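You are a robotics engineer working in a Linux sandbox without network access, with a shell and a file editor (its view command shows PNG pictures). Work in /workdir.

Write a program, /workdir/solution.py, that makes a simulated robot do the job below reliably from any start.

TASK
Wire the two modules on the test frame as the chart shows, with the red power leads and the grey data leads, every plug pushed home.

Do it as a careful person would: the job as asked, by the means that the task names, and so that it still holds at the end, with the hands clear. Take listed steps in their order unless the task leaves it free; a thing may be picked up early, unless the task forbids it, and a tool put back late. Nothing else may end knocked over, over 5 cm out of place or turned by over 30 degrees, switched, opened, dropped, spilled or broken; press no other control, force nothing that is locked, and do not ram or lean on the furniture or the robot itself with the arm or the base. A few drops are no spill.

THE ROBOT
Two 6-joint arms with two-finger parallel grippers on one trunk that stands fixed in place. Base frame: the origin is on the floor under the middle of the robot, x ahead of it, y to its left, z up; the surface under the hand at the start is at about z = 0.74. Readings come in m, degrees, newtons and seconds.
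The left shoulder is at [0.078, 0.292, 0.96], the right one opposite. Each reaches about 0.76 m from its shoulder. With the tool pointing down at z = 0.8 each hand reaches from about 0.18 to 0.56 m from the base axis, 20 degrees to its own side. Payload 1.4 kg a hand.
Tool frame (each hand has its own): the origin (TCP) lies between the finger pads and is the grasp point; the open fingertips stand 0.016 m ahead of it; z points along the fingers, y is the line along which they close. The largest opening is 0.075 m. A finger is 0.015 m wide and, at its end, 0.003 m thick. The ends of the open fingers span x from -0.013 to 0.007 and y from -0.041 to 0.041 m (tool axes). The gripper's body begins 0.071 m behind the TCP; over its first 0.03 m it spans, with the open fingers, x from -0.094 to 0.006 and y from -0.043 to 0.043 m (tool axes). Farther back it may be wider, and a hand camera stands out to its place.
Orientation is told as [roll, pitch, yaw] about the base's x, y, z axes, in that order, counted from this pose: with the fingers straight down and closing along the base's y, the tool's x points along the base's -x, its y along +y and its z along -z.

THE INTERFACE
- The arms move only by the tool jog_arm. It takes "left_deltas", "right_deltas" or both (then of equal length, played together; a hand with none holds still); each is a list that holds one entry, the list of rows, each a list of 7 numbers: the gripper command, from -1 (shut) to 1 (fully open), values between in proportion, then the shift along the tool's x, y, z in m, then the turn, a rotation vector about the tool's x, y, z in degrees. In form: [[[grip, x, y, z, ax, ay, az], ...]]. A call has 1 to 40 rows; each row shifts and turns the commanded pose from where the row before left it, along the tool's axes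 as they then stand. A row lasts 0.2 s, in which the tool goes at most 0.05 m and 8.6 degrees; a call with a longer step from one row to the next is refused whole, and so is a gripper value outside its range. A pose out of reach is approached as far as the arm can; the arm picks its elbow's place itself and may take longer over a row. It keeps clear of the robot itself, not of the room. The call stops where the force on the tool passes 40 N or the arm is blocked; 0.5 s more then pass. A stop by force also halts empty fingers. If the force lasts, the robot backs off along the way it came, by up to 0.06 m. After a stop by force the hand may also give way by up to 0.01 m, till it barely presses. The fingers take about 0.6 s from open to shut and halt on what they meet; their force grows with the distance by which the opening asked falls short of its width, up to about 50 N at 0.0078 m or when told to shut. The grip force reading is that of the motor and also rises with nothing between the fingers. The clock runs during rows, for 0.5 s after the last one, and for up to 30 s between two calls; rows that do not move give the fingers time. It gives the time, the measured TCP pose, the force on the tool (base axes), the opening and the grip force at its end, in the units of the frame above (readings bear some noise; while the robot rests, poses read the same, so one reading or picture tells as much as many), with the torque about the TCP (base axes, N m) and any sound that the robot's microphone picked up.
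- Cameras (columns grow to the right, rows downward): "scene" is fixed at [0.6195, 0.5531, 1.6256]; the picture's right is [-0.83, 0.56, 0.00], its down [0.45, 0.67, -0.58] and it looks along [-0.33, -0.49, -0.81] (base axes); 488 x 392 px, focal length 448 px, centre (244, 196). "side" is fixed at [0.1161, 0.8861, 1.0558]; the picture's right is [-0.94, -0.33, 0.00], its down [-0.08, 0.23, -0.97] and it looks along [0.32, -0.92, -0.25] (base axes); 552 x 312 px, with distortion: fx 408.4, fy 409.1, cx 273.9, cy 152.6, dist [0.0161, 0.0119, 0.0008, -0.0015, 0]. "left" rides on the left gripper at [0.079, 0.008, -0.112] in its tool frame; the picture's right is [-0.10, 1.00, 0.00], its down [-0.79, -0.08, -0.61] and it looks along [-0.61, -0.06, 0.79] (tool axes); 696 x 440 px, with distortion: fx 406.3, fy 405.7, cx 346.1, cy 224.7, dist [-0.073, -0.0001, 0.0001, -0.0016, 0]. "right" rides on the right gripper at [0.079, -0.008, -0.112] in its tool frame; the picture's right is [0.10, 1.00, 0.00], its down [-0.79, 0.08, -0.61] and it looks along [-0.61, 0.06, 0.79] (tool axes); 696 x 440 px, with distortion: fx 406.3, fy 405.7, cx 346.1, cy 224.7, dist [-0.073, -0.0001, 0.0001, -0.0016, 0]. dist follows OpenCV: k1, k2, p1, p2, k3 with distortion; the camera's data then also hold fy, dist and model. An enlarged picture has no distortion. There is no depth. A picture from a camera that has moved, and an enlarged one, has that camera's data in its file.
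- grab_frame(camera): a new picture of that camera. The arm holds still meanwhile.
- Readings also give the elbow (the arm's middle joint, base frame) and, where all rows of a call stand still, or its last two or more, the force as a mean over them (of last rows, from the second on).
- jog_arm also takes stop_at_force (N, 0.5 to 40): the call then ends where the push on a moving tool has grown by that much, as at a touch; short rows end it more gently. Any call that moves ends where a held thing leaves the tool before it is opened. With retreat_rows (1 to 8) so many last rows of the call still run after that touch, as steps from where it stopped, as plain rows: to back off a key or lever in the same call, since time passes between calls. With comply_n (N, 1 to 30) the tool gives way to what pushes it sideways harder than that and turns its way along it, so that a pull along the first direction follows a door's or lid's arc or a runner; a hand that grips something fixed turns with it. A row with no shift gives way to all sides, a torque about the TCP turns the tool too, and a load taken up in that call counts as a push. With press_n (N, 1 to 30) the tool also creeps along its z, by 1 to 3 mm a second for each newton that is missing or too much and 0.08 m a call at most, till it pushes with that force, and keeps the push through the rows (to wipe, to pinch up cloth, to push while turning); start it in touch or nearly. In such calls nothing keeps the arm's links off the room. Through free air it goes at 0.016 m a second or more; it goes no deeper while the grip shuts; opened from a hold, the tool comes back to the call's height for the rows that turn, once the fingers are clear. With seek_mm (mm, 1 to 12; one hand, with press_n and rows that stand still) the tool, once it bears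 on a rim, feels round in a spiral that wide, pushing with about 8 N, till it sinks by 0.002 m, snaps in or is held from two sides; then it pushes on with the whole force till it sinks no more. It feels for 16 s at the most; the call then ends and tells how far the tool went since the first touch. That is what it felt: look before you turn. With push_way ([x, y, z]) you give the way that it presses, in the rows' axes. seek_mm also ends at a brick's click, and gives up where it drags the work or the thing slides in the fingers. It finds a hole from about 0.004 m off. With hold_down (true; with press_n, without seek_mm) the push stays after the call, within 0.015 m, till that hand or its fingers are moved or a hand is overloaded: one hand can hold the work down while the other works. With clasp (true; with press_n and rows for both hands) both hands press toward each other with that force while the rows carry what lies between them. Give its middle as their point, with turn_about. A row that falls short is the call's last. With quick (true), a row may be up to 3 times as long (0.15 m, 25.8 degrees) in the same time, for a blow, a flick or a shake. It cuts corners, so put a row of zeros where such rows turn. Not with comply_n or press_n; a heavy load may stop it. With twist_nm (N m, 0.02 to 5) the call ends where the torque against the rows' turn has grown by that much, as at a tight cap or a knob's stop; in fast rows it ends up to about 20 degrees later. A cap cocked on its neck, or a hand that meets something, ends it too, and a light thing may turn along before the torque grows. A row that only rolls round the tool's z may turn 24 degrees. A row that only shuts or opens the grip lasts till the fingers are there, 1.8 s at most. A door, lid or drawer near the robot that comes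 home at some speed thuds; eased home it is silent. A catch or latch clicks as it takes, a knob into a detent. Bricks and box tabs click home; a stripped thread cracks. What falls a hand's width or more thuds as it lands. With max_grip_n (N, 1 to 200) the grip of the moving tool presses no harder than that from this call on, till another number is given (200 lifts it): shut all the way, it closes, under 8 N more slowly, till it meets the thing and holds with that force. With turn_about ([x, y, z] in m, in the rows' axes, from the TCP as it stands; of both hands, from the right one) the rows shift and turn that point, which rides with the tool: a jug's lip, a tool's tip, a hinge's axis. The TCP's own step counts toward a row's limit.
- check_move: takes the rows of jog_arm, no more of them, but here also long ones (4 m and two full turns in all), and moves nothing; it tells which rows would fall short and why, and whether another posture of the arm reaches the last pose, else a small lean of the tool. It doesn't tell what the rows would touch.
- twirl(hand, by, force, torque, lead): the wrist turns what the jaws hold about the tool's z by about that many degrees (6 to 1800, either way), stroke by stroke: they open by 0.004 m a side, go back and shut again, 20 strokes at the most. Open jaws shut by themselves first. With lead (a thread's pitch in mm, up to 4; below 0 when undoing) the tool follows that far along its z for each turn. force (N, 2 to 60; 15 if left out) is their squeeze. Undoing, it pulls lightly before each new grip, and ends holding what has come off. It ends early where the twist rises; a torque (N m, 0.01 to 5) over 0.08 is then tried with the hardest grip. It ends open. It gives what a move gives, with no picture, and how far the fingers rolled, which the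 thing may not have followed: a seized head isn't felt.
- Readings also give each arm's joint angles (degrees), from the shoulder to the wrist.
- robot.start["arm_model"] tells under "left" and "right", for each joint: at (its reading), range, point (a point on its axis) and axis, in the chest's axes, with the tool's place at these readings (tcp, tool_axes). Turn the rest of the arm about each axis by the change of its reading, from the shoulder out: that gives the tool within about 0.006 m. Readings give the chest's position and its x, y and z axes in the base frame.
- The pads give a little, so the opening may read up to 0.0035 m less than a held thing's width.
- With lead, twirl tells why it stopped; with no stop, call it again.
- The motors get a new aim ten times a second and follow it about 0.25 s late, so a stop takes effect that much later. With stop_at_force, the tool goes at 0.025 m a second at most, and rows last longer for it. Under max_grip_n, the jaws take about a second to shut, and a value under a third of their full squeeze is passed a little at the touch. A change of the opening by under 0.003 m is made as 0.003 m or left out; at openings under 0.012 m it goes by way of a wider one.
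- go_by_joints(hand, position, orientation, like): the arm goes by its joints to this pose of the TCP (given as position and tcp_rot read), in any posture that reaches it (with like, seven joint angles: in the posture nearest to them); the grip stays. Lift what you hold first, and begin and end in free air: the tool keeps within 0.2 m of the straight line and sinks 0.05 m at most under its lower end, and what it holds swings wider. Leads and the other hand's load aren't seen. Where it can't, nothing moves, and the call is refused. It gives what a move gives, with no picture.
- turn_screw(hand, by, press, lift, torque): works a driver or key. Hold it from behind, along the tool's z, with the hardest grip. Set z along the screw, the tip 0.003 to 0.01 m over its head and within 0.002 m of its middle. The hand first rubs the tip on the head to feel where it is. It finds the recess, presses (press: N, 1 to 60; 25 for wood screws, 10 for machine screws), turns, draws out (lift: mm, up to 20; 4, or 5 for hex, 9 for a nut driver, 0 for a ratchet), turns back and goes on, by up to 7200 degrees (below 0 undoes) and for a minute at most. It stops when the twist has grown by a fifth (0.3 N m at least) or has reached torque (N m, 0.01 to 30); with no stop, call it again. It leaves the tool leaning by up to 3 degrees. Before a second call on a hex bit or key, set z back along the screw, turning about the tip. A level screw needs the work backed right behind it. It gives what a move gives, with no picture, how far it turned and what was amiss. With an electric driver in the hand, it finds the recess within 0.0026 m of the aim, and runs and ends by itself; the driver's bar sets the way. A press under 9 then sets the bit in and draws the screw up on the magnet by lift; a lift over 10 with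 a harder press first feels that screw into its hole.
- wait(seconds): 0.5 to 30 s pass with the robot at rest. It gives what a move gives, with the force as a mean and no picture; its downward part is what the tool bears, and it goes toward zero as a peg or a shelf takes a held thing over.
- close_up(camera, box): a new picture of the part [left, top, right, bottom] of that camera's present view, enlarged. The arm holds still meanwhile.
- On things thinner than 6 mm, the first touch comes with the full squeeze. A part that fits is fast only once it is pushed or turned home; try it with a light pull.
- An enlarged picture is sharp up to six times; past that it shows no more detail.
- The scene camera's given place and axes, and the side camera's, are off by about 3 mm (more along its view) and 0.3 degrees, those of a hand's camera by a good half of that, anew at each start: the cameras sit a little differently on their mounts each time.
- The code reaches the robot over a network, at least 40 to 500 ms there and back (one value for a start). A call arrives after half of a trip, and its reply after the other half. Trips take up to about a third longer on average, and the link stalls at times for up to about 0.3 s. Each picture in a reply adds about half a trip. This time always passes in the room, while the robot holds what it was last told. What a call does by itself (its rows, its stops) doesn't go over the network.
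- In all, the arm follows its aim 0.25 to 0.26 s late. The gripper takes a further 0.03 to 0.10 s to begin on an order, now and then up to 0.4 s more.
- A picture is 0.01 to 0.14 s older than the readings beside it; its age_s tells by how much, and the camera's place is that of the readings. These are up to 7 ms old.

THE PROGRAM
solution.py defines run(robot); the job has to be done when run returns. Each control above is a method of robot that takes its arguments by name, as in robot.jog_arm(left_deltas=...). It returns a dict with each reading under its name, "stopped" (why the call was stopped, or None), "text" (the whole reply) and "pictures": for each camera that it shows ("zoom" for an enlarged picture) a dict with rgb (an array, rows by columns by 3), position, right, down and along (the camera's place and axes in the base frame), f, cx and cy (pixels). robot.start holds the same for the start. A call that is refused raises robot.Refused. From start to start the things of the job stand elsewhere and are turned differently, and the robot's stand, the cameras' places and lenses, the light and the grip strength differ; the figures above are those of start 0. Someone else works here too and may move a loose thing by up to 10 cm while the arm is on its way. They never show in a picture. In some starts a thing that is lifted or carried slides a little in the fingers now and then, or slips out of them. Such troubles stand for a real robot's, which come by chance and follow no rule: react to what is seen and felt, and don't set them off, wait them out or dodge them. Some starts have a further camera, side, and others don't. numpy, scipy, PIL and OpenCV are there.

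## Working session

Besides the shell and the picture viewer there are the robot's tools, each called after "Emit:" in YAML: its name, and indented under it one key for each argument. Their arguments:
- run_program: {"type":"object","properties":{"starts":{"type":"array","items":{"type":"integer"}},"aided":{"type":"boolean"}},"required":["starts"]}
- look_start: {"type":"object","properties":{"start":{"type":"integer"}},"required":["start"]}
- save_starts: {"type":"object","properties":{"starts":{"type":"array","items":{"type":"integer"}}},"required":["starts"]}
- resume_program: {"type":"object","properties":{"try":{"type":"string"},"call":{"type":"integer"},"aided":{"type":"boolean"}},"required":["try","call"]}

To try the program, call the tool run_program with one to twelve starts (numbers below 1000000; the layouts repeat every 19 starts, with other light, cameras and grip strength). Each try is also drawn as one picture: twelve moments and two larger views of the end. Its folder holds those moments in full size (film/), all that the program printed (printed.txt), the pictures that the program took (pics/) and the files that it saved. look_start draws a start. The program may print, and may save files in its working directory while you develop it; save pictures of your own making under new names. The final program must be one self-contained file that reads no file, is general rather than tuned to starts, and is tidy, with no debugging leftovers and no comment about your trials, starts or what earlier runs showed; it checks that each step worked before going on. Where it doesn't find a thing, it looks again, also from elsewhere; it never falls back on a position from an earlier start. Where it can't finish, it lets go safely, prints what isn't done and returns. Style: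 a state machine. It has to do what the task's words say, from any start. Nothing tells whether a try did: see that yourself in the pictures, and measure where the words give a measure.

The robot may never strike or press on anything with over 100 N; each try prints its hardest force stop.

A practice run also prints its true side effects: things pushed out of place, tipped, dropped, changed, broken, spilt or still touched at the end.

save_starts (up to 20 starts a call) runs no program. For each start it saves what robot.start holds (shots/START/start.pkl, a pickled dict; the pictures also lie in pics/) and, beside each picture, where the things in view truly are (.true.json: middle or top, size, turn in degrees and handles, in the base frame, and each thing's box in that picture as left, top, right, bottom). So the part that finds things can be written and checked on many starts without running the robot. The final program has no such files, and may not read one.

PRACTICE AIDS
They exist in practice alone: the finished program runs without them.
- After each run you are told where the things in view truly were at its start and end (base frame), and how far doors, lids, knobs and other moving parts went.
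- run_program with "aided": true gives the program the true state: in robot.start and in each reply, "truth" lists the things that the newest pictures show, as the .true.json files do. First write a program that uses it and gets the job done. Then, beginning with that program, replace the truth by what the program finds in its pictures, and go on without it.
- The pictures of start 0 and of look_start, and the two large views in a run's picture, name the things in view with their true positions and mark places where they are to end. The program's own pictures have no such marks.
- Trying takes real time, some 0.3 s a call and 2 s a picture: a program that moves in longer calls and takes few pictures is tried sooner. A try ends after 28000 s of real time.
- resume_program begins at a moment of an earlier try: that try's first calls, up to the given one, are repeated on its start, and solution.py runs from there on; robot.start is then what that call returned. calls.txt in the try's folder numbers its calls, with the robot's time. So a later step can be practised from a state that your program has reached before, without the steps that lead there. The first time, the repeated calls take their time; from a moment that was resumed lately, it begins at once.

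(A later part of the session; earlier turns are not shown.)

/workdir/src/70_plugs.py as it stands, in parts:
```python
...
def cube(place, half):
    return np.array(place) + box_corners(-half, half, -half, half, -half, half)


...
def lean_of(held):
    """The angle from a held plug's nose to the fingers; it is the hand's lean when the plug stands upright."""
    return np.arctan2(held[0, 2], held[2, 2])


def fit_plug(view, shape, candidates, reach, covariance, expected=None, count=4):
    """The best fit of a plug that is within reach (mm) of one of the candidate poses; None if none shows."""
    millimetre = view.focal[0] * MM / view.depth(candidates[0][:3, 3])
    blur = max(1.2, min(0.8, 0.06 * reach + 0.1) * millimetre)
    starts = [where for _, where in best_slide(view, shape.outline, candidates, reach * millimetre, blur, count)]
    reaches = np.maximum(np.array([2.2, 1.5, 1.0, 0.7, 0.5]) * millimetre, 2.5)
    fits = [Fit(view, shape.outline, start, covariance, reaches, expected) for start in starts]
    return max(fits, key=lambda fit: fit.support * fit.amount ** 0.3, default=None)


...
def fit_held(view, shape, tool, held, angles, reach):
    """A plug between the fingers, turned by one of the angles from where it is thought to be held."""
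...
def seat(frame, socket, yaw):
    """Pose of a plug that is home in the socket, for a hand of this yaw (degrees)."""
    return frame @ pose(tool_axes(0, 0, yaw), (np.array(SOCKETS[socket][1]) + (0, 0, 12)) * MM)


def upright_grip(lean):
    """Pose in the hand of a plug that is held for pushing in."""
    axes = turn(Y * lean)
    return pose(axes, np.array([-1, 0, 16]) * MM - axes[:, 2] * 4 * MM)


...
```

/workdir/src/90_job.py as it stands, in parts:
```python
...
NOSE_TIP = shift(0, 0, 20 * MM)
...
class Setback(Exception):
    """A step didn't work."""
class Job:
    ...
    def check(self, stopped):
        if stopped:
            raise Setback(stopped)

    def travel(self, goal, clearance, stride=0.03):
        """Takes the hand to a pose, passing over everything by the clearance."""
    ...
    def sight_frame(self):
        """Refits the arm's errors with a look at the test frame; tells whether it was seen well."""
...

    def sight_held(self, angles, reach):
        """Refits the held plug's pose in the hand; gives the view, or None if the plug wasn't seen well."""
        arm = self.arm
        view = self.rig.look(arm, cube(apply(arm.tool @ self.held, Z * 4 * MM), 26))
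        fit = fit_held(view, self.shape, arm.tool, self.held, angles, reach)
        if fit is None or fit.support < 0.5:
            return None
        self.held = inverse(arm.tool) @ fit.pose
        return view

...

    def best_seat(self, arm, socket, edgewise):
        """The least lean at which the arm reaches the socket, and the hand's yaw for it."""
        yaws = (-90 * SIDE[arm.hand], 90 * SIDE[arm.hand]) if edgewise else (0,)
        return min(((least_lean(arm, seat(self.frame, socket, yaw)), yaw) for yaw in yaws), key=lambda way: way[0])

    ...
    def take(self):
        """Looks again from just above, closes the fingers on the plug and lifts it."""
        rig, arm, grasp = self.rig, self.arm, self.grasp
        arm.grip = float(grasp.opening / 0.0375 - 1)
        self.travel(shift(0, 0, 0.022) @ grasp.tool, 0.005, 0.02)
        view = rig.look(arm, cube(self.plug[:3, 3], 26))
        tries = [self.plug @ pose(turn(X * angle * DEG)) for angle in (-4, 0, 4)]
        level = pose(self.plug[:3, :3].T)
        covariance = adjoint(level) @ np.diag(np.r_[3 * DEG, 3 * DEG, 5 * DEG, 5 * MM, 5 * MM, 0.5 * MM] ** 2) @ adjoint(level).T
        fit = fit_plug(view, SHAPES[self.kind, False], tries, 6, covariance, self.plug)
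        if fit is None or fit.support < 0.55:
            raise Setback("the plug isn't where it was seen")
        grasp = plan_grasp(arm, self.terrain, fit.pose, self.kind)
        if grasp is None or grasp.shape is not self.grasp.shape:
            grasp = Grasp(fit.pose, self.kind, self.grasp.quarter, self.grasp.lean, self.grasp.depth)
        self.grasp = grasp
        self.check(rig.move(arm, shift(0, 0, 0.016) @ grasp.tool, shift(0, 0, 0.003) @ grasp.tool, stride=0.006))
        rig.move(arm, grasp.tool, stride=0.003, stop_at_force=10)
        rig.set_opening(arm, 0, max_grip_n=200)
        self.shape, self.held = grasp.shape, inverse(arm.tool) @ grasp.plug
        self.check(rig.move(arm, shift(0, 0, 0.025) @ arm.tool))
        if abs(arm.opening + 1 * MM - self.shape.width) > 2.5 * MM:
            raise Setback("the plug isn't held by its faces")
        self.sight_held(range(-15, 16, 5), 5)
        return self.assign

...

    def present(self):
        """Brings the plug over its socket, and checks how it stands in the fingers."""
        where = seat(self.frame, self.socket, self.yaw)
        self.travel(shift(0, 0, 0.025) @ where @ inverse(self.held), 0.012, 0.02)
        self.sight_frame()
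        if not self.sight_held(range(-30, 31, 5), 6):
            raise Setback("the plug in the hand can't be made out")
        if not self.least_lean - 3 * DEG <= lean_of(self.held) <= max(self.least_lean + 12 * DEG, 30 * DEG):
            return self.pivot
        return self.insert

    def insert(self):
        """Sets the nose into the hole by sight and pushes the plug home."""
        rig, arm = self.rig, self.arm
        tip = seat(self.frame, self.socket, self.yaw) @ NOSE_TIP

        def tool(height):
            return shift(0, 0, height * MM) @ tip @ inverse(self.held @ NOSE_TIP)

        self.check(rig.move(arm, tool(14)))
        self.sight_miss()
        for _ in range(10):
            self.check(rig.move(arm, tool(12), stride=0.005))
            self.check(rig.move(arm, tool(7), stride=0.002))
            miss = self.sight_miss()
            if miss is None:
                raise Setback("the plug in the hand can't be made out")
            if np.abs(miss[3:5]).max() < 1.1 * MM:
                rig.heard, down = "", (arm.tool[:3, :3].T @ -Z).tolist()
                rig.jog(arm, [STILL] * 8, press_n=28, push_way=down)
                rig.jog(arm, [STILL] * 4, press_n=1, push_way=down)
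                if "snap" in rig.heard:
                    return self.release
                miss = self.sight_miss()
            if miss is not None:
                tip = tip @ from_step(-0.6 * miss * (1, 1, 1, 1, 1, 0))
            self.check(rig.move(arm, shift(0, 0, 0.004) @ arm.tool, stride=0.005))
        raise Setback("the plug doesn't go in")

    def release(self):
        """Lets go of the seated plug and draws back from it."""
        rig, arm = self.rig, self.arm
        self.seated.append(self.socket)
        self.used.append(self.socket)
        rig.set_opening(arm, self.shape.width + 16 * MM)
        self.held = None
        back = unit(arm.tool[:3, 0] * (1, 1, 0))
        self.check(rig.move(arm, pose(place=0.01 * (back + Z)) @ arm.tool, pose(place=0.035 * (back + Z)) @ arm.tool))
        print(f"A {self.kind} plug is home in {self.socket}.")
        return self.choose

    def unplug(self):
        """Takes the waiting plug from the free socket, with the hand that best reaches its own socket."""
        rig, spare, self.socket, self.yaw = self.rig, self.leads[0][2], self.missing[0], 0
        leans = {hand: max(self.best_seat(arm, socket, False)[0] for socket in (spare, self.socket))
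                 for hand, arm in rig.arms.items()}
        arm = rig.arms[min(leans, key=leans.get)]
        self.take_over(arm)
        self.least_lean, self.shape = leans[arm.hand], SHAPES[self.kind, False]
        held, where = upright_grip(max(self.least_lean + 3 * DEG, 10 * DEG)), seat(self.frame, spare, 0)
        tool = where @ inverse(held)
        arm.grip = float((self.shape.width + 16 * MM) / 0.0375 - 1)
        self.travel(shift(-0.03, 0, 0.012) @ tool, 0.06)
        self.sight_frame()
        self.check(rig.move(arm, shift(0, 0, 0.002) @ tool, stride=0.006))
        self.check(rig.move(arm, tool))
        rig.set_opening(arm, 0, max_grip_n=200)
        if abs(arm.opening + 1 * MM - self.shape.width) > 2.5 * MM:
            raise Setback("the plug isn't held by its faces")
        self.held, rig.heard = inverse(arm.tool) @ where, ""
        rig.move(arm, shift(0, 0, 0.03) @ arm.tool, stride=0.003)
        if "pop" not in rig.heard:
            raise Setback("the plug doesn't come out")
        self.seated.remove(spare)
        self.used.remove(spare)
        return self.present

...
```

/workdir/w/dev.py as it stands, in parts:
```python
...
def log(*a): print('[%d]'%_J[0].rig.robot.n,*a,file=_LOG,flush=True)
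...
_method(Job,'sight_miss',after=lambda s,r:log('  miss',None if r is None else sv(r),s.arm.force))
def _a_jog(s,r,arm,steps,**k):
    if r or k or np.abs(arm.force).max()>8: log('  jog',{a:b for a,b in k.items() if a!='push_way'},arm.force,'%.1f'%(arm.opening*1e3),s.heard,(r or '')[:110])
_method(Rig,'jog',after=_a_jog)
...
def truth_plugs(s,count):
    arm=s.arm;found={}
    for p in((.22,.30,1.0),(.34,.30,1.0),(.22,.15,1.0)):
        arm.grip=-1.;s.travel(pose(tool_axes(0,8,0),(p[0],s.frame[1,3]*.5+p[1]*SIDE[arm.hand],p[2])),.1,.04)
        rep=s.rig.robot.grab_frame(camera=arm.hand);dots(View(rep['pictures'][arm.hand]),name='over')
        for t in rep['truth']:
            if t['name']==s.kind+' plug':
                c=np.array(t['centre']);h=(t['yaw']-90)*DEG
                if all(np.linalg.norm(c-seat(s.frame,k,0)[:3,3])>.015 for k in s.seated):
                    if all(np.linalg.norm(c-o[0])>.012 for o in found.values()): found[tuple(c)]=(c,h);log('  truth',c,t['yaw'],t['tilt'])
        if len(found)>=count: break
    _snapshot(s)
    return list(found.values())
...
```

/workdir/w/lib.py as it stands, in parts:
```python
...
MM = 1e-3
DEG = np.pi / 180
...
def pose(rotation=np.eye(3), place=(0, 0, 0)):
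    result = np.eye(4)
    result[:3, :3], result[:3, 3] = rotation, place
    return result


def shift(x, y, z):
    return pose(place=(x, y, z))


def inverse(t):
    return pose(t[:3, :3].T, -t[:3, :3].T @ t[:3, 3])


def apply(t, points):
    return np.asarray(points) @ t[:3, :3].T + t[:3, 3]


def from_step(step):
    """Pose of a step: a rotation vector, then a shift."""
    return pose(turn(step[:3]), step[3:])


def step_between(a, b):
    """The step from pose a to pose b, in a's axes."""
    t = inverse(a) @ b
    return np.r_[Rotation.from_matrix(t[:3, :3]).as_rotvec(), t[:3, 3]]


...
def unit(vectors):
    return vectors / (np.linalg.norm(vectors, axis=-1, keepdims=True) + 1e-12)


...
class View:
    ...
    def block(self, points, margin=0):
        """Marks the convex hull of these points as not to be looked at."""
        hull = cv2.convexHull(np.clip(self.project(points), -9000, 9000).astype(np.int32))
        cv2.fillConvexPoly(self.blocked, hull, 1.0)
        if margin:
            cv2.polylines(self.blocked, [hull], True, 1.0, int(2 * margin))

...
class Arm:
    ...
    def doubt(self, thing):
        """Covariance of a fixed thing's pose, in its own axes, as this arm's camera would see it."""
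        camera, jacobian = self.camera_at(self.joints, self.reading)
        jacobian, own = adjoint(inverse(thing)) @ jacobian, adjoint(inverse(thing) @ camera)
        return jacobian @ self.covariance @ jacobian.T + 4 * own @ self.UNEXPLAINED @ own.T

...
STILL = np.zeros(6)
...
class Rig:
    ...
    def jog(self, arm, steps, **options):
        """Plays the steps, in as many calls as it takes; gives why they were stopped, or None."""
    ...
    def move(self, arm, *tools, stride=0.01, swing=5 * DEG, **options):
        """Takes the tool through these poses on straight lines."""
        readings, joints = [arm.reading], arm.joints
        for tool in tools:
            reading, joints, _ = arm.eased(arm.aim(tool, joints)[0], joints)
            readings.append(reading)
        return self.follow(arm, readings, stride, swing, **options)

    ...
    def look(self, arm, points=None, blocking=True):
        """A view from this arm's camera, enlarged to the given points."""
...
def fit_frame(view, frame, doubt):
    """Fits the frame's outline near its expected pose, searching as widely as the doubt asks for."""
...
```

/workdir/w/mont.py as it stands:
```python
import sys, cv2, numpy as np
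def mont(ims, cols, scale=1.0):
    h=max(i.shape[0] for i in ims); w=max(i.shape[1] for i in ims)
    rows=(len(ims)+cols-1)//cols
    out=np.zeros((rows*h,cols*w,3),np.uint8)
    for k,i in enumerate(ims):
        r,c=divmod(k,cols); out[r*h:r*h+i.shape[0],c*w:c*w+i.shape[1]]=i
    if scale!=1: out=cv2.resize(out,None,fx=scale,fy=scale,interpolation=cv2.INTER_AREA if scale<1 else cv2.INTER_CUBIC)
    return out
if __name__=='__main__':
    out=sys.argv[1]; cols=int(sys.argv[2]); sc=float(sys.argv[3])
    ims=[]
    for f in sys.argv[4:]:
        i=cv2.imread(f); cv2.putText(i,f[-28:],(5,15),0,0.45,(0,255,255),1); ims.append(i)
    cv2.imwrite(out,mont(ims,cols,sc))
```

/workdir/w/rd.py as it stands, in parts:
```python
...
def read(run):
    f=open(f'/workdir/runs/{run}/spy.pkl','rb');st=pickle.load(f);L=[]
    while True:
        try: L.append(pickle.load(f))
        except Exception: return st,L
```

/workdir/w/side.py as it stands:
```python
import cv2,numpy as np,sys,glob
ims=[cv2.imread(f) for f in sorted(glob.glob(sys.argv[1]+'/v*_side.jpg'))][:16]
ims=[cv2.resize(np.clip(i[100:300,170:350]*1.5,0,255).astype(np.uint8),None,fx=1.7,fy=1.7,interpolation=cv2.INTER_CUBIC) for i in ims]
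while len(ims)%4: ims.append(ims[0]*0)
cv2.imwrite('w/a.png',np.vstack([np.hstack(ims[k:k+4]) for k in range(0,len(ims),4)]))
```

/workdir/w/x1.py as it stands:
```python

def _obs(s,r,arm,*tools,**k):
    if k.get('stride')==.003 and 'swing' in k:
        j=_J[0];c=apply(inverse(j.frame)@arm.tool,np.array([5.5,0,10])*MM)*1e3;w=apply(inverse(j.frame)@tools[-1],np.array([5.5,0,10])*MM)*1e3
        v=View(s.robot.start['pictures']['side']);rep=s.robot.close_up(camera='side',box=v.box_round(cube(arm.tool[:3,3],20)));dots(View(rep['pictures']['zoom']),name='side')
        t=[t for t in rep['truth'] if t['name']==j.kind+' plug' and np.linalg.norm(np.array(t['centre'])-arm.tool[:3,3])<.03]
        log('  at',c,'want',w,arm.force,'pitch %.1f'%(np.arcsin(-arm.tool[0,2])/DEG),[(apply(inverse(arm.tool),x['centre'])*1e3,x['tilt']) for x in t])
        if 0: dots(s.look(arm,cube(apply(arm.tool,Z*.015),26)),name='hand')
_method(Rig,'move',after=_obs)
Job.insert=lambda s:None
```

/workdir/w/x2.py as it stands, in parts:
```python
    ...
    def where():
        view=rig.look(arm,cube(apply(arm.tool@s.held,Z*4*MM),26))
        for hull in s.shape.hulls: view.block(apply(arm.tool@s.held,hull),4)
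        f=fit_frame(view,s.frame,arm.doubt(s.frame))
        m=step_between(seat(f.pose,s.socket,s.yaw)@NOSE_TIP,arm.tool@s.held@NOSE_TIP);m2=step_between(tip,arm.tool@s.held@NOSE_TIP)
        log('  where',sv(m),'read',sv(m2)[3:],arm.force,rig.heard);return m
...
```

```bash
cd /workdir && r=$(ls -d runs/* | tail -1); grep -v 'frame\|max_grip\|jog' $r/log.txt | cut -c1-150; python3 w/side.py $r
```

```text
[68]   where [-0.3 -0.1 -0.2 -3.7  1.1 -9.9] read [ -3.4   1.3 -10. ] [-0.1 -0.8  0.3] 
[71]   where [ 0.2  0.1 -0.1 -2.6 -0.7 -8.4] read [-2.4 -0.9 -8.4] [-0.4  0.6  1.2] 
[74]   where [-0.1 -0.1  0.2 -2.5 -0.6 -8.6] read [-2.5 -0.5 -9.1] [ 2.2  1.4 -0.9] 
[74] TRY -3
[76]   where [ 0.  -0.6  0.2 -3.3 -0.2 -7.7] read [-3.4 -1.  -7.1] [-1.9 -0.7  5.6] 
[79]   where [-0.  -0.8  0.1 -3.4 -0.1 -7.6] read [-3.1 -1.6 -6. ] [-1.5 -0.5 14.5] 
[85]   where [-0.1 -0.1 -0.2 -2.2  1.2 -9.5] read [-2.4  0.3 -9.6] [0.6 0.4 0.4] 
[88]   where [  0.1   0.3  -0.1  -1.5   0.2 -10.6] read [ -1.6  -0.5 -10.7] [-1.   0.1  0.1] 
[91]   where [-0.3  0.1 -0.2 -1.4  0.5 -8.6] read [-1.9 -0.8 -9.1] [ 2.1  1.3 -0.3] 
[91] TRY -2
[93]   where [-0.3 -0.  -0.3 -1.1  0.5 -6.3] read [-1.4 -0.9 -5.8] [-2.8 -0.7  6.8] 
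[96]   where [-0.1 -0.3 -0.3 -1.2  0.5 -6.2] read [-1.3 -1.6 -4.6] [-4.8 -0.7 15.3] 
[102]   where [ -0.    0.2   0.3  -1.    0.4 -10. ] read [ -1.3   0.3 -10.2] [-5.1 -3.4  0.7] 
[102] TRY -1
[104]   where [-0.1  0.1  0.2 -1.   0.5 -6.4] read [-0.9 -0.5 -5.6] [-5.  -2.3  8.6] 
[107]   where [ 0.  -0.1  0.1 -1.2  0.5 -6.3] read [-0.8 -1.  -4.5] [-6.8 -3.1 16.1] 
[113]   where [-0.1 -0.  -0.1  2.5 -0.2 -9.9] read [ 2.7 -0.4 -9.8] [-1.4 -1.1 -0.1] 
[113] TRY 3
[115]   where [ 0.  -0.2 -0.2  2.4 -0.2 -7.7] read [ 2.5 -0.8 -6.9] [-4.4 -3.5  6.3] 
[118]   where [ 0.1 -0.5 -0.3  2.2 -0.1 -7.7] read [ 2.9 -1.2 -5.8] [-3.5 -1.3 16.5] 
[124]   where [-0.2  0.2 -0.7  2.7  1.8 -8.8] read [ 2.2  0.2 -9.1] [-5.2 -2.7  0.4] 
[127]   where [-0.2  0.1  0.   1.9  0.3 -9.6] read [ 1.5 -1.  -9.9] [3.4 2.8 0.3] 
[127] TRY 2
[129]   where [-0.1 -0.3  0.   1.5  0.5 -7.7] read [ 1.4 -1.2 -7.1] [-0.6  0.4  7.5] 
[132]   where [-0.  -0.5  0.   1.3  0.5 -7.6] read [ 1.2 -1.6 -6. ] [-2.7 -0.7 14.9] 
[138]   where [-0.2  0.2 -0.1  1.5  1.6 -9.6] read [ 1.1 -0.1 -9.7] [-0.4  0.5  0.2] 
[141]   where [-0.1  0.1 -0.4  1.6 -0.1 -8.8] read [ 1.1 -1.4 -9.2] [ 2.6  3.3 -0.9] 
[144]   where [-0.1 -0.  -0.3  0.7  0.1 -9.7] read [ 0.8 -0.4 -9.6] [ 0.  -1.1  1.1] 
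[144] TRY 1
[146]   where [ 0.  -0.1 -0.4  1.1 -0.2 -7.7] read [ 1.1 -1.7 -7. ] [-0.9 -0.2  6.7] 
[149]   where [-0.  -0.3 -0.5  0.9 -0.2 -7.6] read [ 0.7 -2.3 -6.1] [-3.2 -0.4 15.8] 
[155]   where [-0.2  0.3 -0.2  1.3  0.6 -7.8] read [ 0.7 -1.5 -8.1] [-0.1 -0.5  1.6] 
[158]   where [ -0.2   0.3  -0.1  -0.2   1.4 -10.6] read [ -0.6  -0.4 -10.5] [-0.5  0.   0.9] 
[161]   where [-0.1 -0.1 -0.3 -1.   0.2 -9.7] read [-1.1 -0.6 -9.7] [0.1 0.  1. ] 
[161] TRY 0
[163]   where [-0.1 -0.2 -0.3 -1.2  0.5 -6.3] read [-1.3 -0.4 -5.7] [-5.1 -3.1  6.9] 
[166]   where [-0.  -0.5 -0.4 -1.3  0.4 -6.3] read [-1.  -0.9 -4.4] [-4.1 -1.7 15.4] 
```

```bash
cd /workdir && python3 - <<'E'
s=open('src/90_job.py').read()
a=s.index('    def sight_held(');b=s.index('    def best_seat(')
s=s[:a]+'''    def look_at_held(self):
        return self.rig.look(self.arm, cube(apply(self.arm.tool @ self.held, Z * 2 * MM), 27))

    def sight_held(self, *tools):
        """Refits the held plug's pose from here and from these poses, whose backgrounds blend away."""
        arm, views = self.arm, [self.look_at_held()]
        for tool in tools:
            self.check(self.rig.move(arm, tool))
            views.append(self.look_at_held())
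        view = views[-1]
        view.rgb = (np.max if self.kind == "data" else np.min)([each.rgb for each in views], axis=0)
        fit = fit_held(view, self.shape, arm.tool, self.held, range(-15, 16, 5), 4)
        if fit.support < 0.8:
            fit = max(fit, fit_held(view, self.shape, arm.tool, self.held, range(-40, 61, 5), 9), key=merit)
        if fit.support < 0.6:
            raise Setback("the plug in the hand can't be made out")
        self.held = inverse(arm.tool) @ fit.pose

    def sight_miss(self):
        """The step from where the nose's tip is at home to where it is."""
        view, plug = self.look_at_held(), self.arm.tool @ self.held
        for hull in self.shape.hulls:
            view.block(apply(plug, hull), 8)
        fit = fit_frame(view, self.frame, self.arm.doubt(self.frame))
        frame = fit.pose if fit is not None and fit.support > 0.4 else self.frame
        return step_between(seat(frame, self.socket, self.yaw) @ NOSE_TIP, plug @ NOSE_TIP)

'''+s[b:]
s=s.replace("        self.sight_held(range(-15, 16, 5), 5)\n","        self.sight_held()\n")
a=s.index('    def present(');b=s.index('    def release(')
s=s[:a]+'''    def present(self):
        """Brings the plug over its socket, and checks how it stands in the fingers."""
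        tool = seat(self.frame, self.socket, self.yaw) @ inverse(self.held)
        back = unit(tool[:3, 0] * (1, 1, 0))
        hovers = [pose(place=(back * away + Z * up) * MM) @ tool for away, up in ((10, 40), (22, 20), (0, 26))]
        self.travel(hovers[0], 0.012, 0.02)
        self.sight_frame()
        self.sight_held(*hovers[1:])
        return self.pivot if lean_of(self.held) > max(self.least_lean + 12 * DEG, 36 * DEG) else self.insert

    def insert(self):
        """Sets the nose into the hole by sight and pushes the plug home."""
        rig, arm, rims = self.rig, self.arm, []
        home = seat(self.frame, self.socket, self.yaw) @ NOSE_TIP
        trim = np.zeros(6)
        for _ in range(5):
            spot = np.r_[0, 0, 0, likeliest_hole(rims), 0]
            for _ in range(4):
                for height in (15, 10):
                    tip = shift(0, 0, height * MM) @ home @ from_step(spot + trim)
                    self.check(rig.move(arm, tip @ inverse(self.held @ NOSE_TIP), stride=0.003))
                miss = (self.sight_miss() - spot) * (1, 1, 1, 1, 1, 0)
                trim -= 0.5 * miss
                if np.abs(miss[3:]).max() < 0.8 * MM:
                    break
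            rig.heard, down = "", (arm.tool[:3, :3].T @ -Z).tolist()
            rig.jog(arm, [STILL] * 8, press_n=30, push_way=down)
            rig.jog(arm, [STILL] * 4, press_n=3, push_way=down)
            rims.append(self.sight_miss()[3:])
            if "snap" in rig.heard:
                return self.release
            self.check(rig.move(arm, shift(0, 0, 0.006) @ arm.tool, stride=0.003))
            if abs(rims[-1][2] + 8 * MM) > 3 * MM:
                break
        self.setbacks += 1
        return self.present if self.setbacks < 5 else None

'''+s[b:]
s=s.replace("max(self.least_lean + 3 * DEG, 10 * DEG)","max(self.least_lean + 3 * DEG, 20 * DEG)")
open('src/90_job.py','w').write(s)
s=open('src/70_plugs.py').read()
s=s.replace('''def fit_plug(''','''def merit(fit):
    return fit.support * fit.amount ** 0.3


def fit_plug(''').replace("key=lambda fit: fit.support * fit.amount ** 0.3, default=None","key=merit, default=None")
s=s.replace('''def upright_grip(''','''def likeliest_hole(rims):
    """Where to set the nose down, in the seat's axes, after it has met the rim at these places."""
    spots = np.stack(np.meshgrid(np.arange(-5, 5.1, 0.25), np.arange(-2.5, 2.6, 0.25)), -1) * MM
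    chance = np.exp(-0.5 * ((spots / (1.5 * MM, 0.6 * MM)) ** 2).sum(-1))
    for rim in rims:
        chance *= np.where(np.abs(spots - rim[:2]).max(-1) < 1.1 * MM, 0.05, 1)
    return spots.reshape(-1, 2)[cv2.GaussianBlur(chance, (0, 0), 2.5).argmax()]


def upright_grip(''')
open('src/70_plugs.py','w').write(s)
s=open('w/dev.py').read()
s=s.replace("log('  truth',c,","log('  truth',c*1e3,")
s=s.replace("def _a_jog(s,r,arm,steps,**k):\n    if r or k or np.abs(arm.force).max()>8:","def _a_jog(s,r,arm,steps,**k):\n    if r or k.get('press_n',0)>9 or np.abs(arm.force).max()>12:")
open('w/dev.py','w').write(s)
E
w/b 032_start0 62
```

```text
(no output)
```

Emit:
resume_program:
  try: "032_start0"
  call: 62
  aided: true

```text
start 0: the program ran to its end; ended at 633 s after 397 calls; force stops 0; side effects: none; picture: runs/035_start0/film.png
truly, at the start (base frame, m): red power lead middle [0.411, 0.375, 0.743]; power plug middle [0.296, 0.388, 0.746], turned -86.0 degrees; power plug middle [0.299, 0.346, 0.746], turned -86.0 degrees; red power lead middle [0.39, 0.228, 0.743]; power plug middle [0.293, 0.249, 0.746], turned -116.0 degrees; power plug middle [0.274, 0.212, 0.746], turned -116.0 degrees; grey data lead middle [0.495, -0.204, 0.743]; data plug middle [0.387, -0.182, 0.746], turned -99.0 degrees; data plug middle [0.381, -0.223, 0.746], turned -99.0 degrees; grey data lead middle [0.336, -0.208, 0.744]; data plug middle [0.247, -0.153, 0.746], turned -64.0 degrees; data plug middle [0.266, -0.19, 0.746], turned -64.0 degrees; wiring chart middle [0.71, -0.032, 0.873], turned -102.0 degrees
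truly, at the end (base frame, m): red power lead middle [0.411, 0.375, 0.743]; power plug middle [0.296, 0.388, 0.746], turned -86.0 degrees; power plug middle [0.299, 0.346, 0.746], turned -86.0 degrees; red power lead middle [0.445, 0.189, 0.792]; power plug middle [0.345, 0.222, 0.75], turned -125.0 degrees; power plug middle [0.373, 0.115, 0.794], turned -90.0 degrees; grey data lead middle [0.494, -0.201, 0.743]; data plug middle [0.385, -0.167, 0.746], turned -106.0 degrees; data plug middle [0.385, -0.21, 0.746], turned -109.0 degrees; grey data lead middle [0.462, 0.029, 0.804]; data plug middle [0.472, -0.09, 0.789], turned -91.0 degrees; data plug middle [0.472, 0.17, 0.789], turned -91.0 degrees; relay middle [0.355, 0.545, 0.752], turned -89.0 degrees; fuse middle [0.275, 0.595, 0.752], turned -87.0 degrees; receiver card middle [0.355, 0.62, 0.749], turned -94.0 degrees; hub board middle [0.435, 0.625, 0.75], turned -87.0 degrees
A data plug is home in green OUT.
A data plug is home in X.
A data plug is home in blue IN.
A power plug is home in B.
Setback: no clear grasp of the plug
```

```bash
cd /workdir && r=$(ls -d runs/* | tail -1); grep -v 'frame\|max_grip\|choose\|assign\|take' $r/log.txt | cut -c1-150
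```

```text
[62] present right green OUT
[69]   plug 1 [470.7 -92.7 815.2] [174.2  80.5  -5.6] 0.96 79 0.2s
[69]   held lean 28.6 [-7.5 -0.1 18.3] open 25.0
[69] insert right green OUT
[72]   miss [ -0.1   0.1  -0.2   0.1  -0.3 -10.5] [-2.2 -1.1  0.6]
[73]   jog {'press_n': 30} [-8.5 -3.8 27.8] 25.0 snap 
[75]   miss [ 0.4 -0.8 -0.4 -1.6  0.2  0.7] [-3.9 -1.2  3.9]
[75] release right green OUT
[77] survey right green OUT
[79]   truth [ 385. -167.  746.] -106.0 90
[79]   truth [ 392. -199.  746.] -119.0 90
[79]   truth [ 332. -168.  746.] -53.0 90
[80] inspect right green OUT
[82]   plug 6 [ 330.8 -170.3  745.2] [-142.9    1.7   -0. ] 0.95 116 0.3s
[82]   plug 7 [ 330.7 -170.3  745.3] [-142.9    1.6   -0. ] 0.95 117 0.1s
[82]   grasp (0, -15, 3, 0) 0.0s
[84]   plug 8 [ 330.9 -170.9  745.7] [-142.9    1.7   -0.1] 0.88 104 0.2s
[84]   grasp (0, -15, 3, 0) 0.0s
[89]   plug 9 [ 330.4 -171.   770.2] [-142.7   -0.8    0.2] 0.97 87 0.2s
[89]   held lean 107.4 [ 9.  -0.  10.2] open 25.0
[89] pivot right X
[111] present right X
[118]   plug 12 [369.6 -31.5 814.8] [-178.3   84.3    1.7] 0.96 79 0.2s
[118]   held lean 24.7 [-6.7 -0.2 17.5] open 25.0
[118] insert right X
[121]   miss [ -0.2  -0.2   0.2  -1.4  -0.4 -10.3] [-0.2 -0.4  0.3]
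[124]   miss [  0.1   0.1  -0.    0.9   0.2 -11.8] [-0.3 -1.4  0.2]
[127]   miss [  0.1   0.1  -0.1   0.9   0.2 -11.7] [-0.9  0.3  0.4]
[130]   miss [ -0.1  -0.1  -0.5   0.5   0.8 -11. ] [-0.1 -0.2  1.6]
[131]   jog {'press_n': 30} [-7.8 -4.1 29.4] 25.0  
[133]   miss [ 0.  -0.4 -0.8  0.4  0.7 -7.4] [-3.  -2.4  4.5]
[137]   miss [ -0.    0.2   0.1  -0.8   0.7 -11.9] [-0.3  0.3  1.8]
[138]   jog {'press_n': 30} [-6.3 -3.4 29.6] 25.0  
[140]   miss [ 0.2 -0.1 -0.3 -0.8  0.3 -6. ] [-3.7 -3.   4.5]
[144]   miss [  0.    0.2   0.4   1.3  -1.3 -10.9] [-3.2 -4.3  0.7]
[147]   miss [  0.2  -0.2  -0.4   1.2  -1.2 -11.1] [-0.6 -0.1 -0.9]
[150]   miss [ -0.2   0.2   0.2   3.5  -0.1 -10.4] [ 1.1  1.6 -0.4]
[153]   miss [ -0.   -0.1  -0.1   1.3   0.7 -11. ] [-0.2  0.7  2. ]
[154]   jog {'press_n': 30} [-7.3 -1.8 28.9] 25.0 snap 
[156]   miss [ 0.4 -0.8 -0.5 -0.9  0.   0.5] [-4.9 -3.3  5.9]
[156] release right X
[158] unplug right X
[165] present left blue IN
[172]   plug 27 [471.8 168.4 814.9] [  40.3   88.8 -140. ] 0.81 63 0.3s
[172]   held lean 18.7 [-4.6  0.1 12.5] open 25.2
[172] insert left blue IN
[175]   miss [  0.   -0.1  -0.    0.7  -1.  -10.3] [ 0.2  0.7 -0.5]
[178]   miss [  0.1   0.1   0.4   0.6  -0.5 -12. ] [ 0.7 -0.3  0. ]
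[179]   jog {'press_n': 30} [-4.5  0.8 28.6] 25.2  
[181]   miss [ 0.1 -0.2  0.5  0.6 -0.4 -7.4] [-4.5  0.5  6.1]
[185]   miss [ -0.1   0.2  -0.2  -0.    0.5 -11.9] [ 0.9 -1.2  1.3]
[188]   miss [  0.2  -0.1  -0.1  -1.5   0.  -11.4] [-2.6  0.4  1.2]
[189]   jog {'press_n': 30} [-7.5  2.7 28.3] 25.2 snap 
[191]   miss [ 0.1 -0.4  0.1 -1.  -0.1  0.6] [-3.7  0.9  6. ]
[191] release left blue IN
[193] survey left blue IN
[195]   truth [296. 388. 746.] -86.0 90
[195]   truth [299. 346. 746.] -86.0 90
[195]   truth [293. 249. 746.] -116.0 90
[195]   truth [274. 212. 746.] -116.0 90
[196] inspect left blue IN
[198]   plug 36 [272.8 209.8 747.8] [153.9  -2.8   0. ] 0.99 103 0.4s
[198]   plug 37 [272.8 209.8 747.7] [153.9  -2.8  -0. ] 0.99 102 0.1s
[198]   grasp (0, 5, 4.5, 0) 0.1s
[200]   plug 38 [272.4 209.9 747. ] [153.8  -4.3  -0.1] 1.00 105 0.2s
[200]   grasp (0, 0, 4.5, 0) 0.1s
[205]   plug 39 [273.3 209.4 771.1] [153.9  -3.3   0.1] 0.98 82 0.2s
[205]   held lean 88.9 [ 9.3 -0.  11.4] open 19.2
[205] pivot left B
[225] present left B
[232]   plug 42 [371.9 112.6 814.7] [-179.5   73.7    0.1] 0.66 50 0.3s
[232]   held lean 31.4 [-6.4  0.6 21.5] open 18.8
[232]   plug 43 [375.  112.4 812.2] [-176.6   75.3    3.8] 0.88 70 0.3s
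[232]   held lean 29.8 [-8.8  0.4 24.9] open 18.8
[232] insert left B
[235]   miss [ -0.2   0.1  -0.    0.1   0.3 -10.5] [-1.   0.8  0.8]
[236]   jog {'press_n': 30} [-4.6  3.  25.5] 19.2  
[238]   miss [ -0.7  -5.3  -1.1 -23.    1.3  -2.6] [ 4.3 -0.5  3. ]
[239] present left B
[246]   plug 47 [359.  110.8 825. ] [-179.8   69.5   -1.5] 0.88 59 0.2s
[246]   held lean 50.4 [-1.5  0.2 14.2] open 19.2
[246] pivot left B
[260] present left B
[267]   plug 50 [370.9 112.2 816. ] [177.6  81.7  -2.9] 0.79 51 0.3s
[267]   held lean 32.1 [-7.9  0.4 17.2] open 18.8
[267]   plug 51 [371.5 112.2 815.6] [177.8  81.2  -2.7] 0.78 51 0.3s
[267]   held lean 32.6 [-8.3  0.4 17.9] open 18.8
[267] insert left B
[270]   miss [  0.2  -0.1  -0.    0.2   0.2 -12.1] [ 0.3 -0.3  0.7]
[271]   jog {'press_n': 30} [-13.6   2.9  31.3] 19.0  
[273]   miss [-0.3 -0.9  0.3 -2.2  0.2 -5.1] [ 1.7 -1.4 -0.6]
[277]   miss [ -0.2   0.3  -0.3   0.6   0.2 -11.5] [-2.7  1.9 -0.1]
[278]   jog {'press_n': 30} [-13.5   3.9  33.5] 19.0  
[280]   miss [-0.6 -0.4 -0.4 -1.2  0.4 -6.1] [ 1.  -1.1  2.2]
[284]   miss [  0.3   0.1   0.3   1.9  -2.1 -11.3] [-0.5 -0.9  1.2]
[287]   miss [ -0.2  -0.3   0.3   0.1   1.1 -11.5] [ 0.4 -0.1  0.8]
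[290]   miss [ -0.2   0.1   0.    1.4   0.3 -11.6] [0.4 0.3 1.3]
[291]   jog {'press_n': 30} [-12.9   2.9  32.2] 19.0  
[293]   miss [-0.5 -0.9 -0.1 -2.4  0.4 -4.6] [-0.4  0.6  1.6]
[294] present left B
[301]   plug 61 [369.8 111.3 819.5] [-176.1   82.6    3.7] 0.72 47 0.2s
[301]   held lean 39.6 [-7.7  0.2 16.2] open 19.0
[301]   plug 62 [375.4 111.6 816.4] [-174.3   78.4    5.4] 0.82 56 0.2s
[301]   held lean 43.7 [-10.8   0.4  21.7] open 19.0
[301] pivot left B
[312] present left B
[319]   plug 65 [363.8 112.1 819.5] [  35.5   87.8 -145.7] 0.91 60 0.2s
[319]   held lean 36.7 [-8.6  0.2 17.1] open 19.0
[319] pivot left B
[330] present left B
[337]   plug 68 [368.8 112.2 816.4] [-177.6   82.3    1.8] 0.80 54 0.3s
[337]   held lean 38.9 [-8.7  0.2 17.3] open 19.0
[337] pivot left B
[348] present left B
[355]   plug 71 [369.4 111.5 817.2] [173.7  83.8  -7. ] 0.76 54 0.3s
[355]   held lean 38.5 [-9.3  0.6 18.1] open 19.0
[355]   plug 72 [369.4 111.5 817.2] [173.7  83.8  -7. ] 0.78 55 0.3s
[355]   held lean 38.5 [-9.3  0.6 18.1] open 19.0
[355] pivot left B
[366] present left B
[373]   plug 75 [368.4 111.1 818.2] [-177.7   85.1    3.3] 0.79 54 0.3s
[373]   held lean 38.2 [-9.5  0.2 18.6] open 19.0
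[373]   plug 76 [368.4 111.1 818.2] [-177.7   85.1    3.3] 0.79 54 0.3s
[373]   held lean 38.2 [-9.5  0.2 18.5] open 19.0
[373] pivot left B
[384] present left B
[391]   plug 79 [369.7 112.7 817.2] [-177.    84.6    1.4] 0.85 58 0.3s
[391]   held lean 38.6 [-9.6  0.1 18.5] open 19.0
[391] pivot left B
[402] present left B
[409]   plug 82 [369.9 111.8 817.1] [-178.6   85.5    1.4] 0.84 57 0.3s
[409]   held lean 38.8 [-9.8  0.1 18.7] open 19.0
[409] pivot left B
[420] present left B
[427]   plug 85 [370.6 112.4 817.2] [162.7  86.8 -17.8] 0.85 60 0.3s
[427]   held lean 37.5 [-10.8   0.2  19.8] open 19.0
[427] pivot left B
[438] present left B
[445]   plug 88 [365.1 113.  819.3] [-38.8  88.5 140.6] 0.91 61 0.3s
[445]   held lean 34.4 [-8.5  0.4 16.3] open 19.0
[445] insert left B
[448]   miss [ -0.3   0.3   0.4   0.7  -0.4 -10.2] [-1.2  0.2  1.6]
[449]   jog {'press_n': 30} [-14.2   2.6  32. ] 19.0 snap 
[451]   miss [-0.6  0.1  0.2  0.   0.4 -1.5] [-1.4  0.1  0.6]
[451] release left B
[453] survey left B
[455]   truth [296. 388. 746.] -86.0 90
[455]   truth [299. 346. 746.] -86.0 90
[455]   truth [345. 222. 750.] -125.0 75
[456] inspect left B
[458]   plug 93 [343.4 220.3 749.2] [145.5  10.6   1.2] 0.98 108 0.4s
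[458]   plug 94 [343.4 220.3 749.2] [145.5  10.6   1.2] 0.98 108 0.1s
[458]   grasp None 0.1s
[458] recover left B
```

```bash
cd /workdir && EXTRA=w/x1.py w/b 035_start0 205; python3 w/mont.py w/b.png 3 0.75 runs/035_start0/v0{12,27,39,43,47,50,61,65,88}_*
```

```text
(no output)
```

Emit:
resume_program:
  try: "035_start0"
  call: 205
  aided: true

```text
start 0: the program ran to its end; ended at 338 s after 40 calls; force stops 0; side effects: tw red1 b is still touched; tw red1 is still touched; picture: runs/036_start0/film.png
truly, at the start (base frame, m): red power lead middle [0.411, 0.375, 0.743]; power plug middle [0.296, 0.388, 0.746], turned -86.0 degrees; power plug middle [0.299, 0.346, 0.746], turned -86.0 degrees; red power lead middle [0.39, 0.228, 0.743]; power plug middle [0.293, 0.249, 0.746], turned -116.0 degrees; power plug middle [0.274, 0.212, 0.746], turned -116.0 degrees; grey data lead middle [0.495, -0.204, 0.743]; data plug middle [0.387, -0.182, 0.746], turned -99.0 degrees; data plug middle [0.381, -0.223, 0.746], turned -99.0 degrees; grey data lead middle [0.336, -0.208, 0.744]; data plug middle [0.247, -0.153, 0.746], turned -64.0 degrees; data plug middle [0.266, -0.19, 0.746], turned -64.0 degrees; wiring chart middle [0.71, -0.032, 0.873], turned -102.0 degrees
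truly, at the end (base frame, m): red power lead middle [0.411, 0.375, 0.743]; power plug middle [0.296, 0.388, 0.746], turned -86.0 degrees; power plug middle [0.299, 0.346, 0.746], turned -86.0 degrees; red power lead middle [0.439, 0.191, 0.781]; power plug middle [0.332, 0.237, 0.747], turned -130.0 degrees; power plug middle [0.374, 0.115, 0.815], turned -91.0 degrees; grey data lead middle [0.496, -0.196, 0.743]; data plug middle [0.392, -0.146, 0.746], turned -112.0 degrees; data plug middle [0.382, -0.211, 0.746], turned -107.0 degrees; grey data lead middle [0.458, -0.015, 0.784]; data plug middle [0.472, -0.09, 0.789], turned -91.0 degrees; data plug middle [0.519, 0.096, 0.772], turned -162.0 degrees; wiring chart middle [0.71, -0.032, 0.873], turned -102.0 degrees
```

```bash
cd /workdir && r=$(ls -d runs/* | tail -1); head -24 $r/log.txt; python3 w/side.py $r
```

```text
[205] pivot left B
[207]   frame 0 [-0.   0.1 -0.  -0.2 -0.2 -0.2] 0.80 119
[212]   at [ 40.1 132.7  47.5] want [ 36.3 133.   45.3] [ 2.7 -1.3 -2.9] pitch -46.0 [(array([ 7.8,  3.1, 11.2]), 40)]
[214]   at [ 37.5 132.2  49.8] want [ 32.3 133.   46.2] [ 4.8 -1.2 -1.6] pitch -46.1 [(array([ 7.5,  3.5, 13.3]), 34)]
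[216]   at [ 31.3 131.5  47.9] want [ 28.4 133.   44.8] [ 2.4  1.6 -0.3] pitch -45.9 [(array([ 5.5,  4.2, 15.7]), 20)]
[218]   at [ 28.8 131.5  45.3] want [ 25.3 133.   42.7] [2.5 0.5 3.6] pitch -45.8 [(array([ 4. ,  3.3, 16.3]), 15)]
[220]   at [ 21.4 132.3  40.3] want [ 19.5 133.   38.2] [2.4 2.  6.6] pitch -45.9 [(array([ 0.2,  3.4, 21.7]), 9)]
[222]   at [ 22.8 132.8  38.3] want [ 19.3 133.   38.6] [-1.1  0.8  6.7] pitch -37.2 [(array([-0.5,  2.9, 21.3]), 15)]
[224]   at [ 22.3 132.7  36.4] want [ 19.1 133.   39. ] [1.6 1.1 5.3] pitch -28.5 [(array([-3. ,  2.1, 21.9]), 20)]
[226]   at [ 21.6 133.   36.3] want [ 19.  133.   39.5] [ 1.8 -0.3  4.1] pitch -20.0 [(array([-4.6,  1.8, 22.5]), 22)]
[228]   at [ 21.4 132.8  36.3] want [ 19.  133.   39.9] [1.3 0.4 3.8] pitch -11.2 [(array([-6.4,  2. , 21.8]), 24)]
[230]   at [ 20.7 132.6  37. ] want [ 19.  133.   40.4] [ 2.8 -0.2  4.3] pitch -3.2 [(array([-9.6,  2.2, 21.8]), 27)]
[232]   at [ 21.2 132.7  37.7] want [ 19.1 133.   40.8] [ 3.6 -0.7  6.4] pitch 5.8 [(array([-11.9,   2.1,  21. ]), 29)]
[234]   at [ 21.2 132.6  38.2] want [ 19.1 133.   40.8] [ 9.  -2.5  2.4] pitch 5.4 [(array([-11.8,   2.3,  20.6]), 29)]
[237] present left B
[239]   frame 13 [ 0.  -0.1  0.1  1.3  0.3  0.3] 0.87 183
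[244]   plug 14 [372.9 113.5 813.4] [179.8  75.8  -0.6] 0.71 56 0.3s
[244]   held lean 29.5 [-6.9  0.6 23.2] open 19.0
[244]   plug 15 [374.7 113.5 812. ] [-179.6   75.8    1.2] 0.74 62 0.3s
[244]   held lean 29.5 [-8.3  0.5 25. ] open 19.0
```

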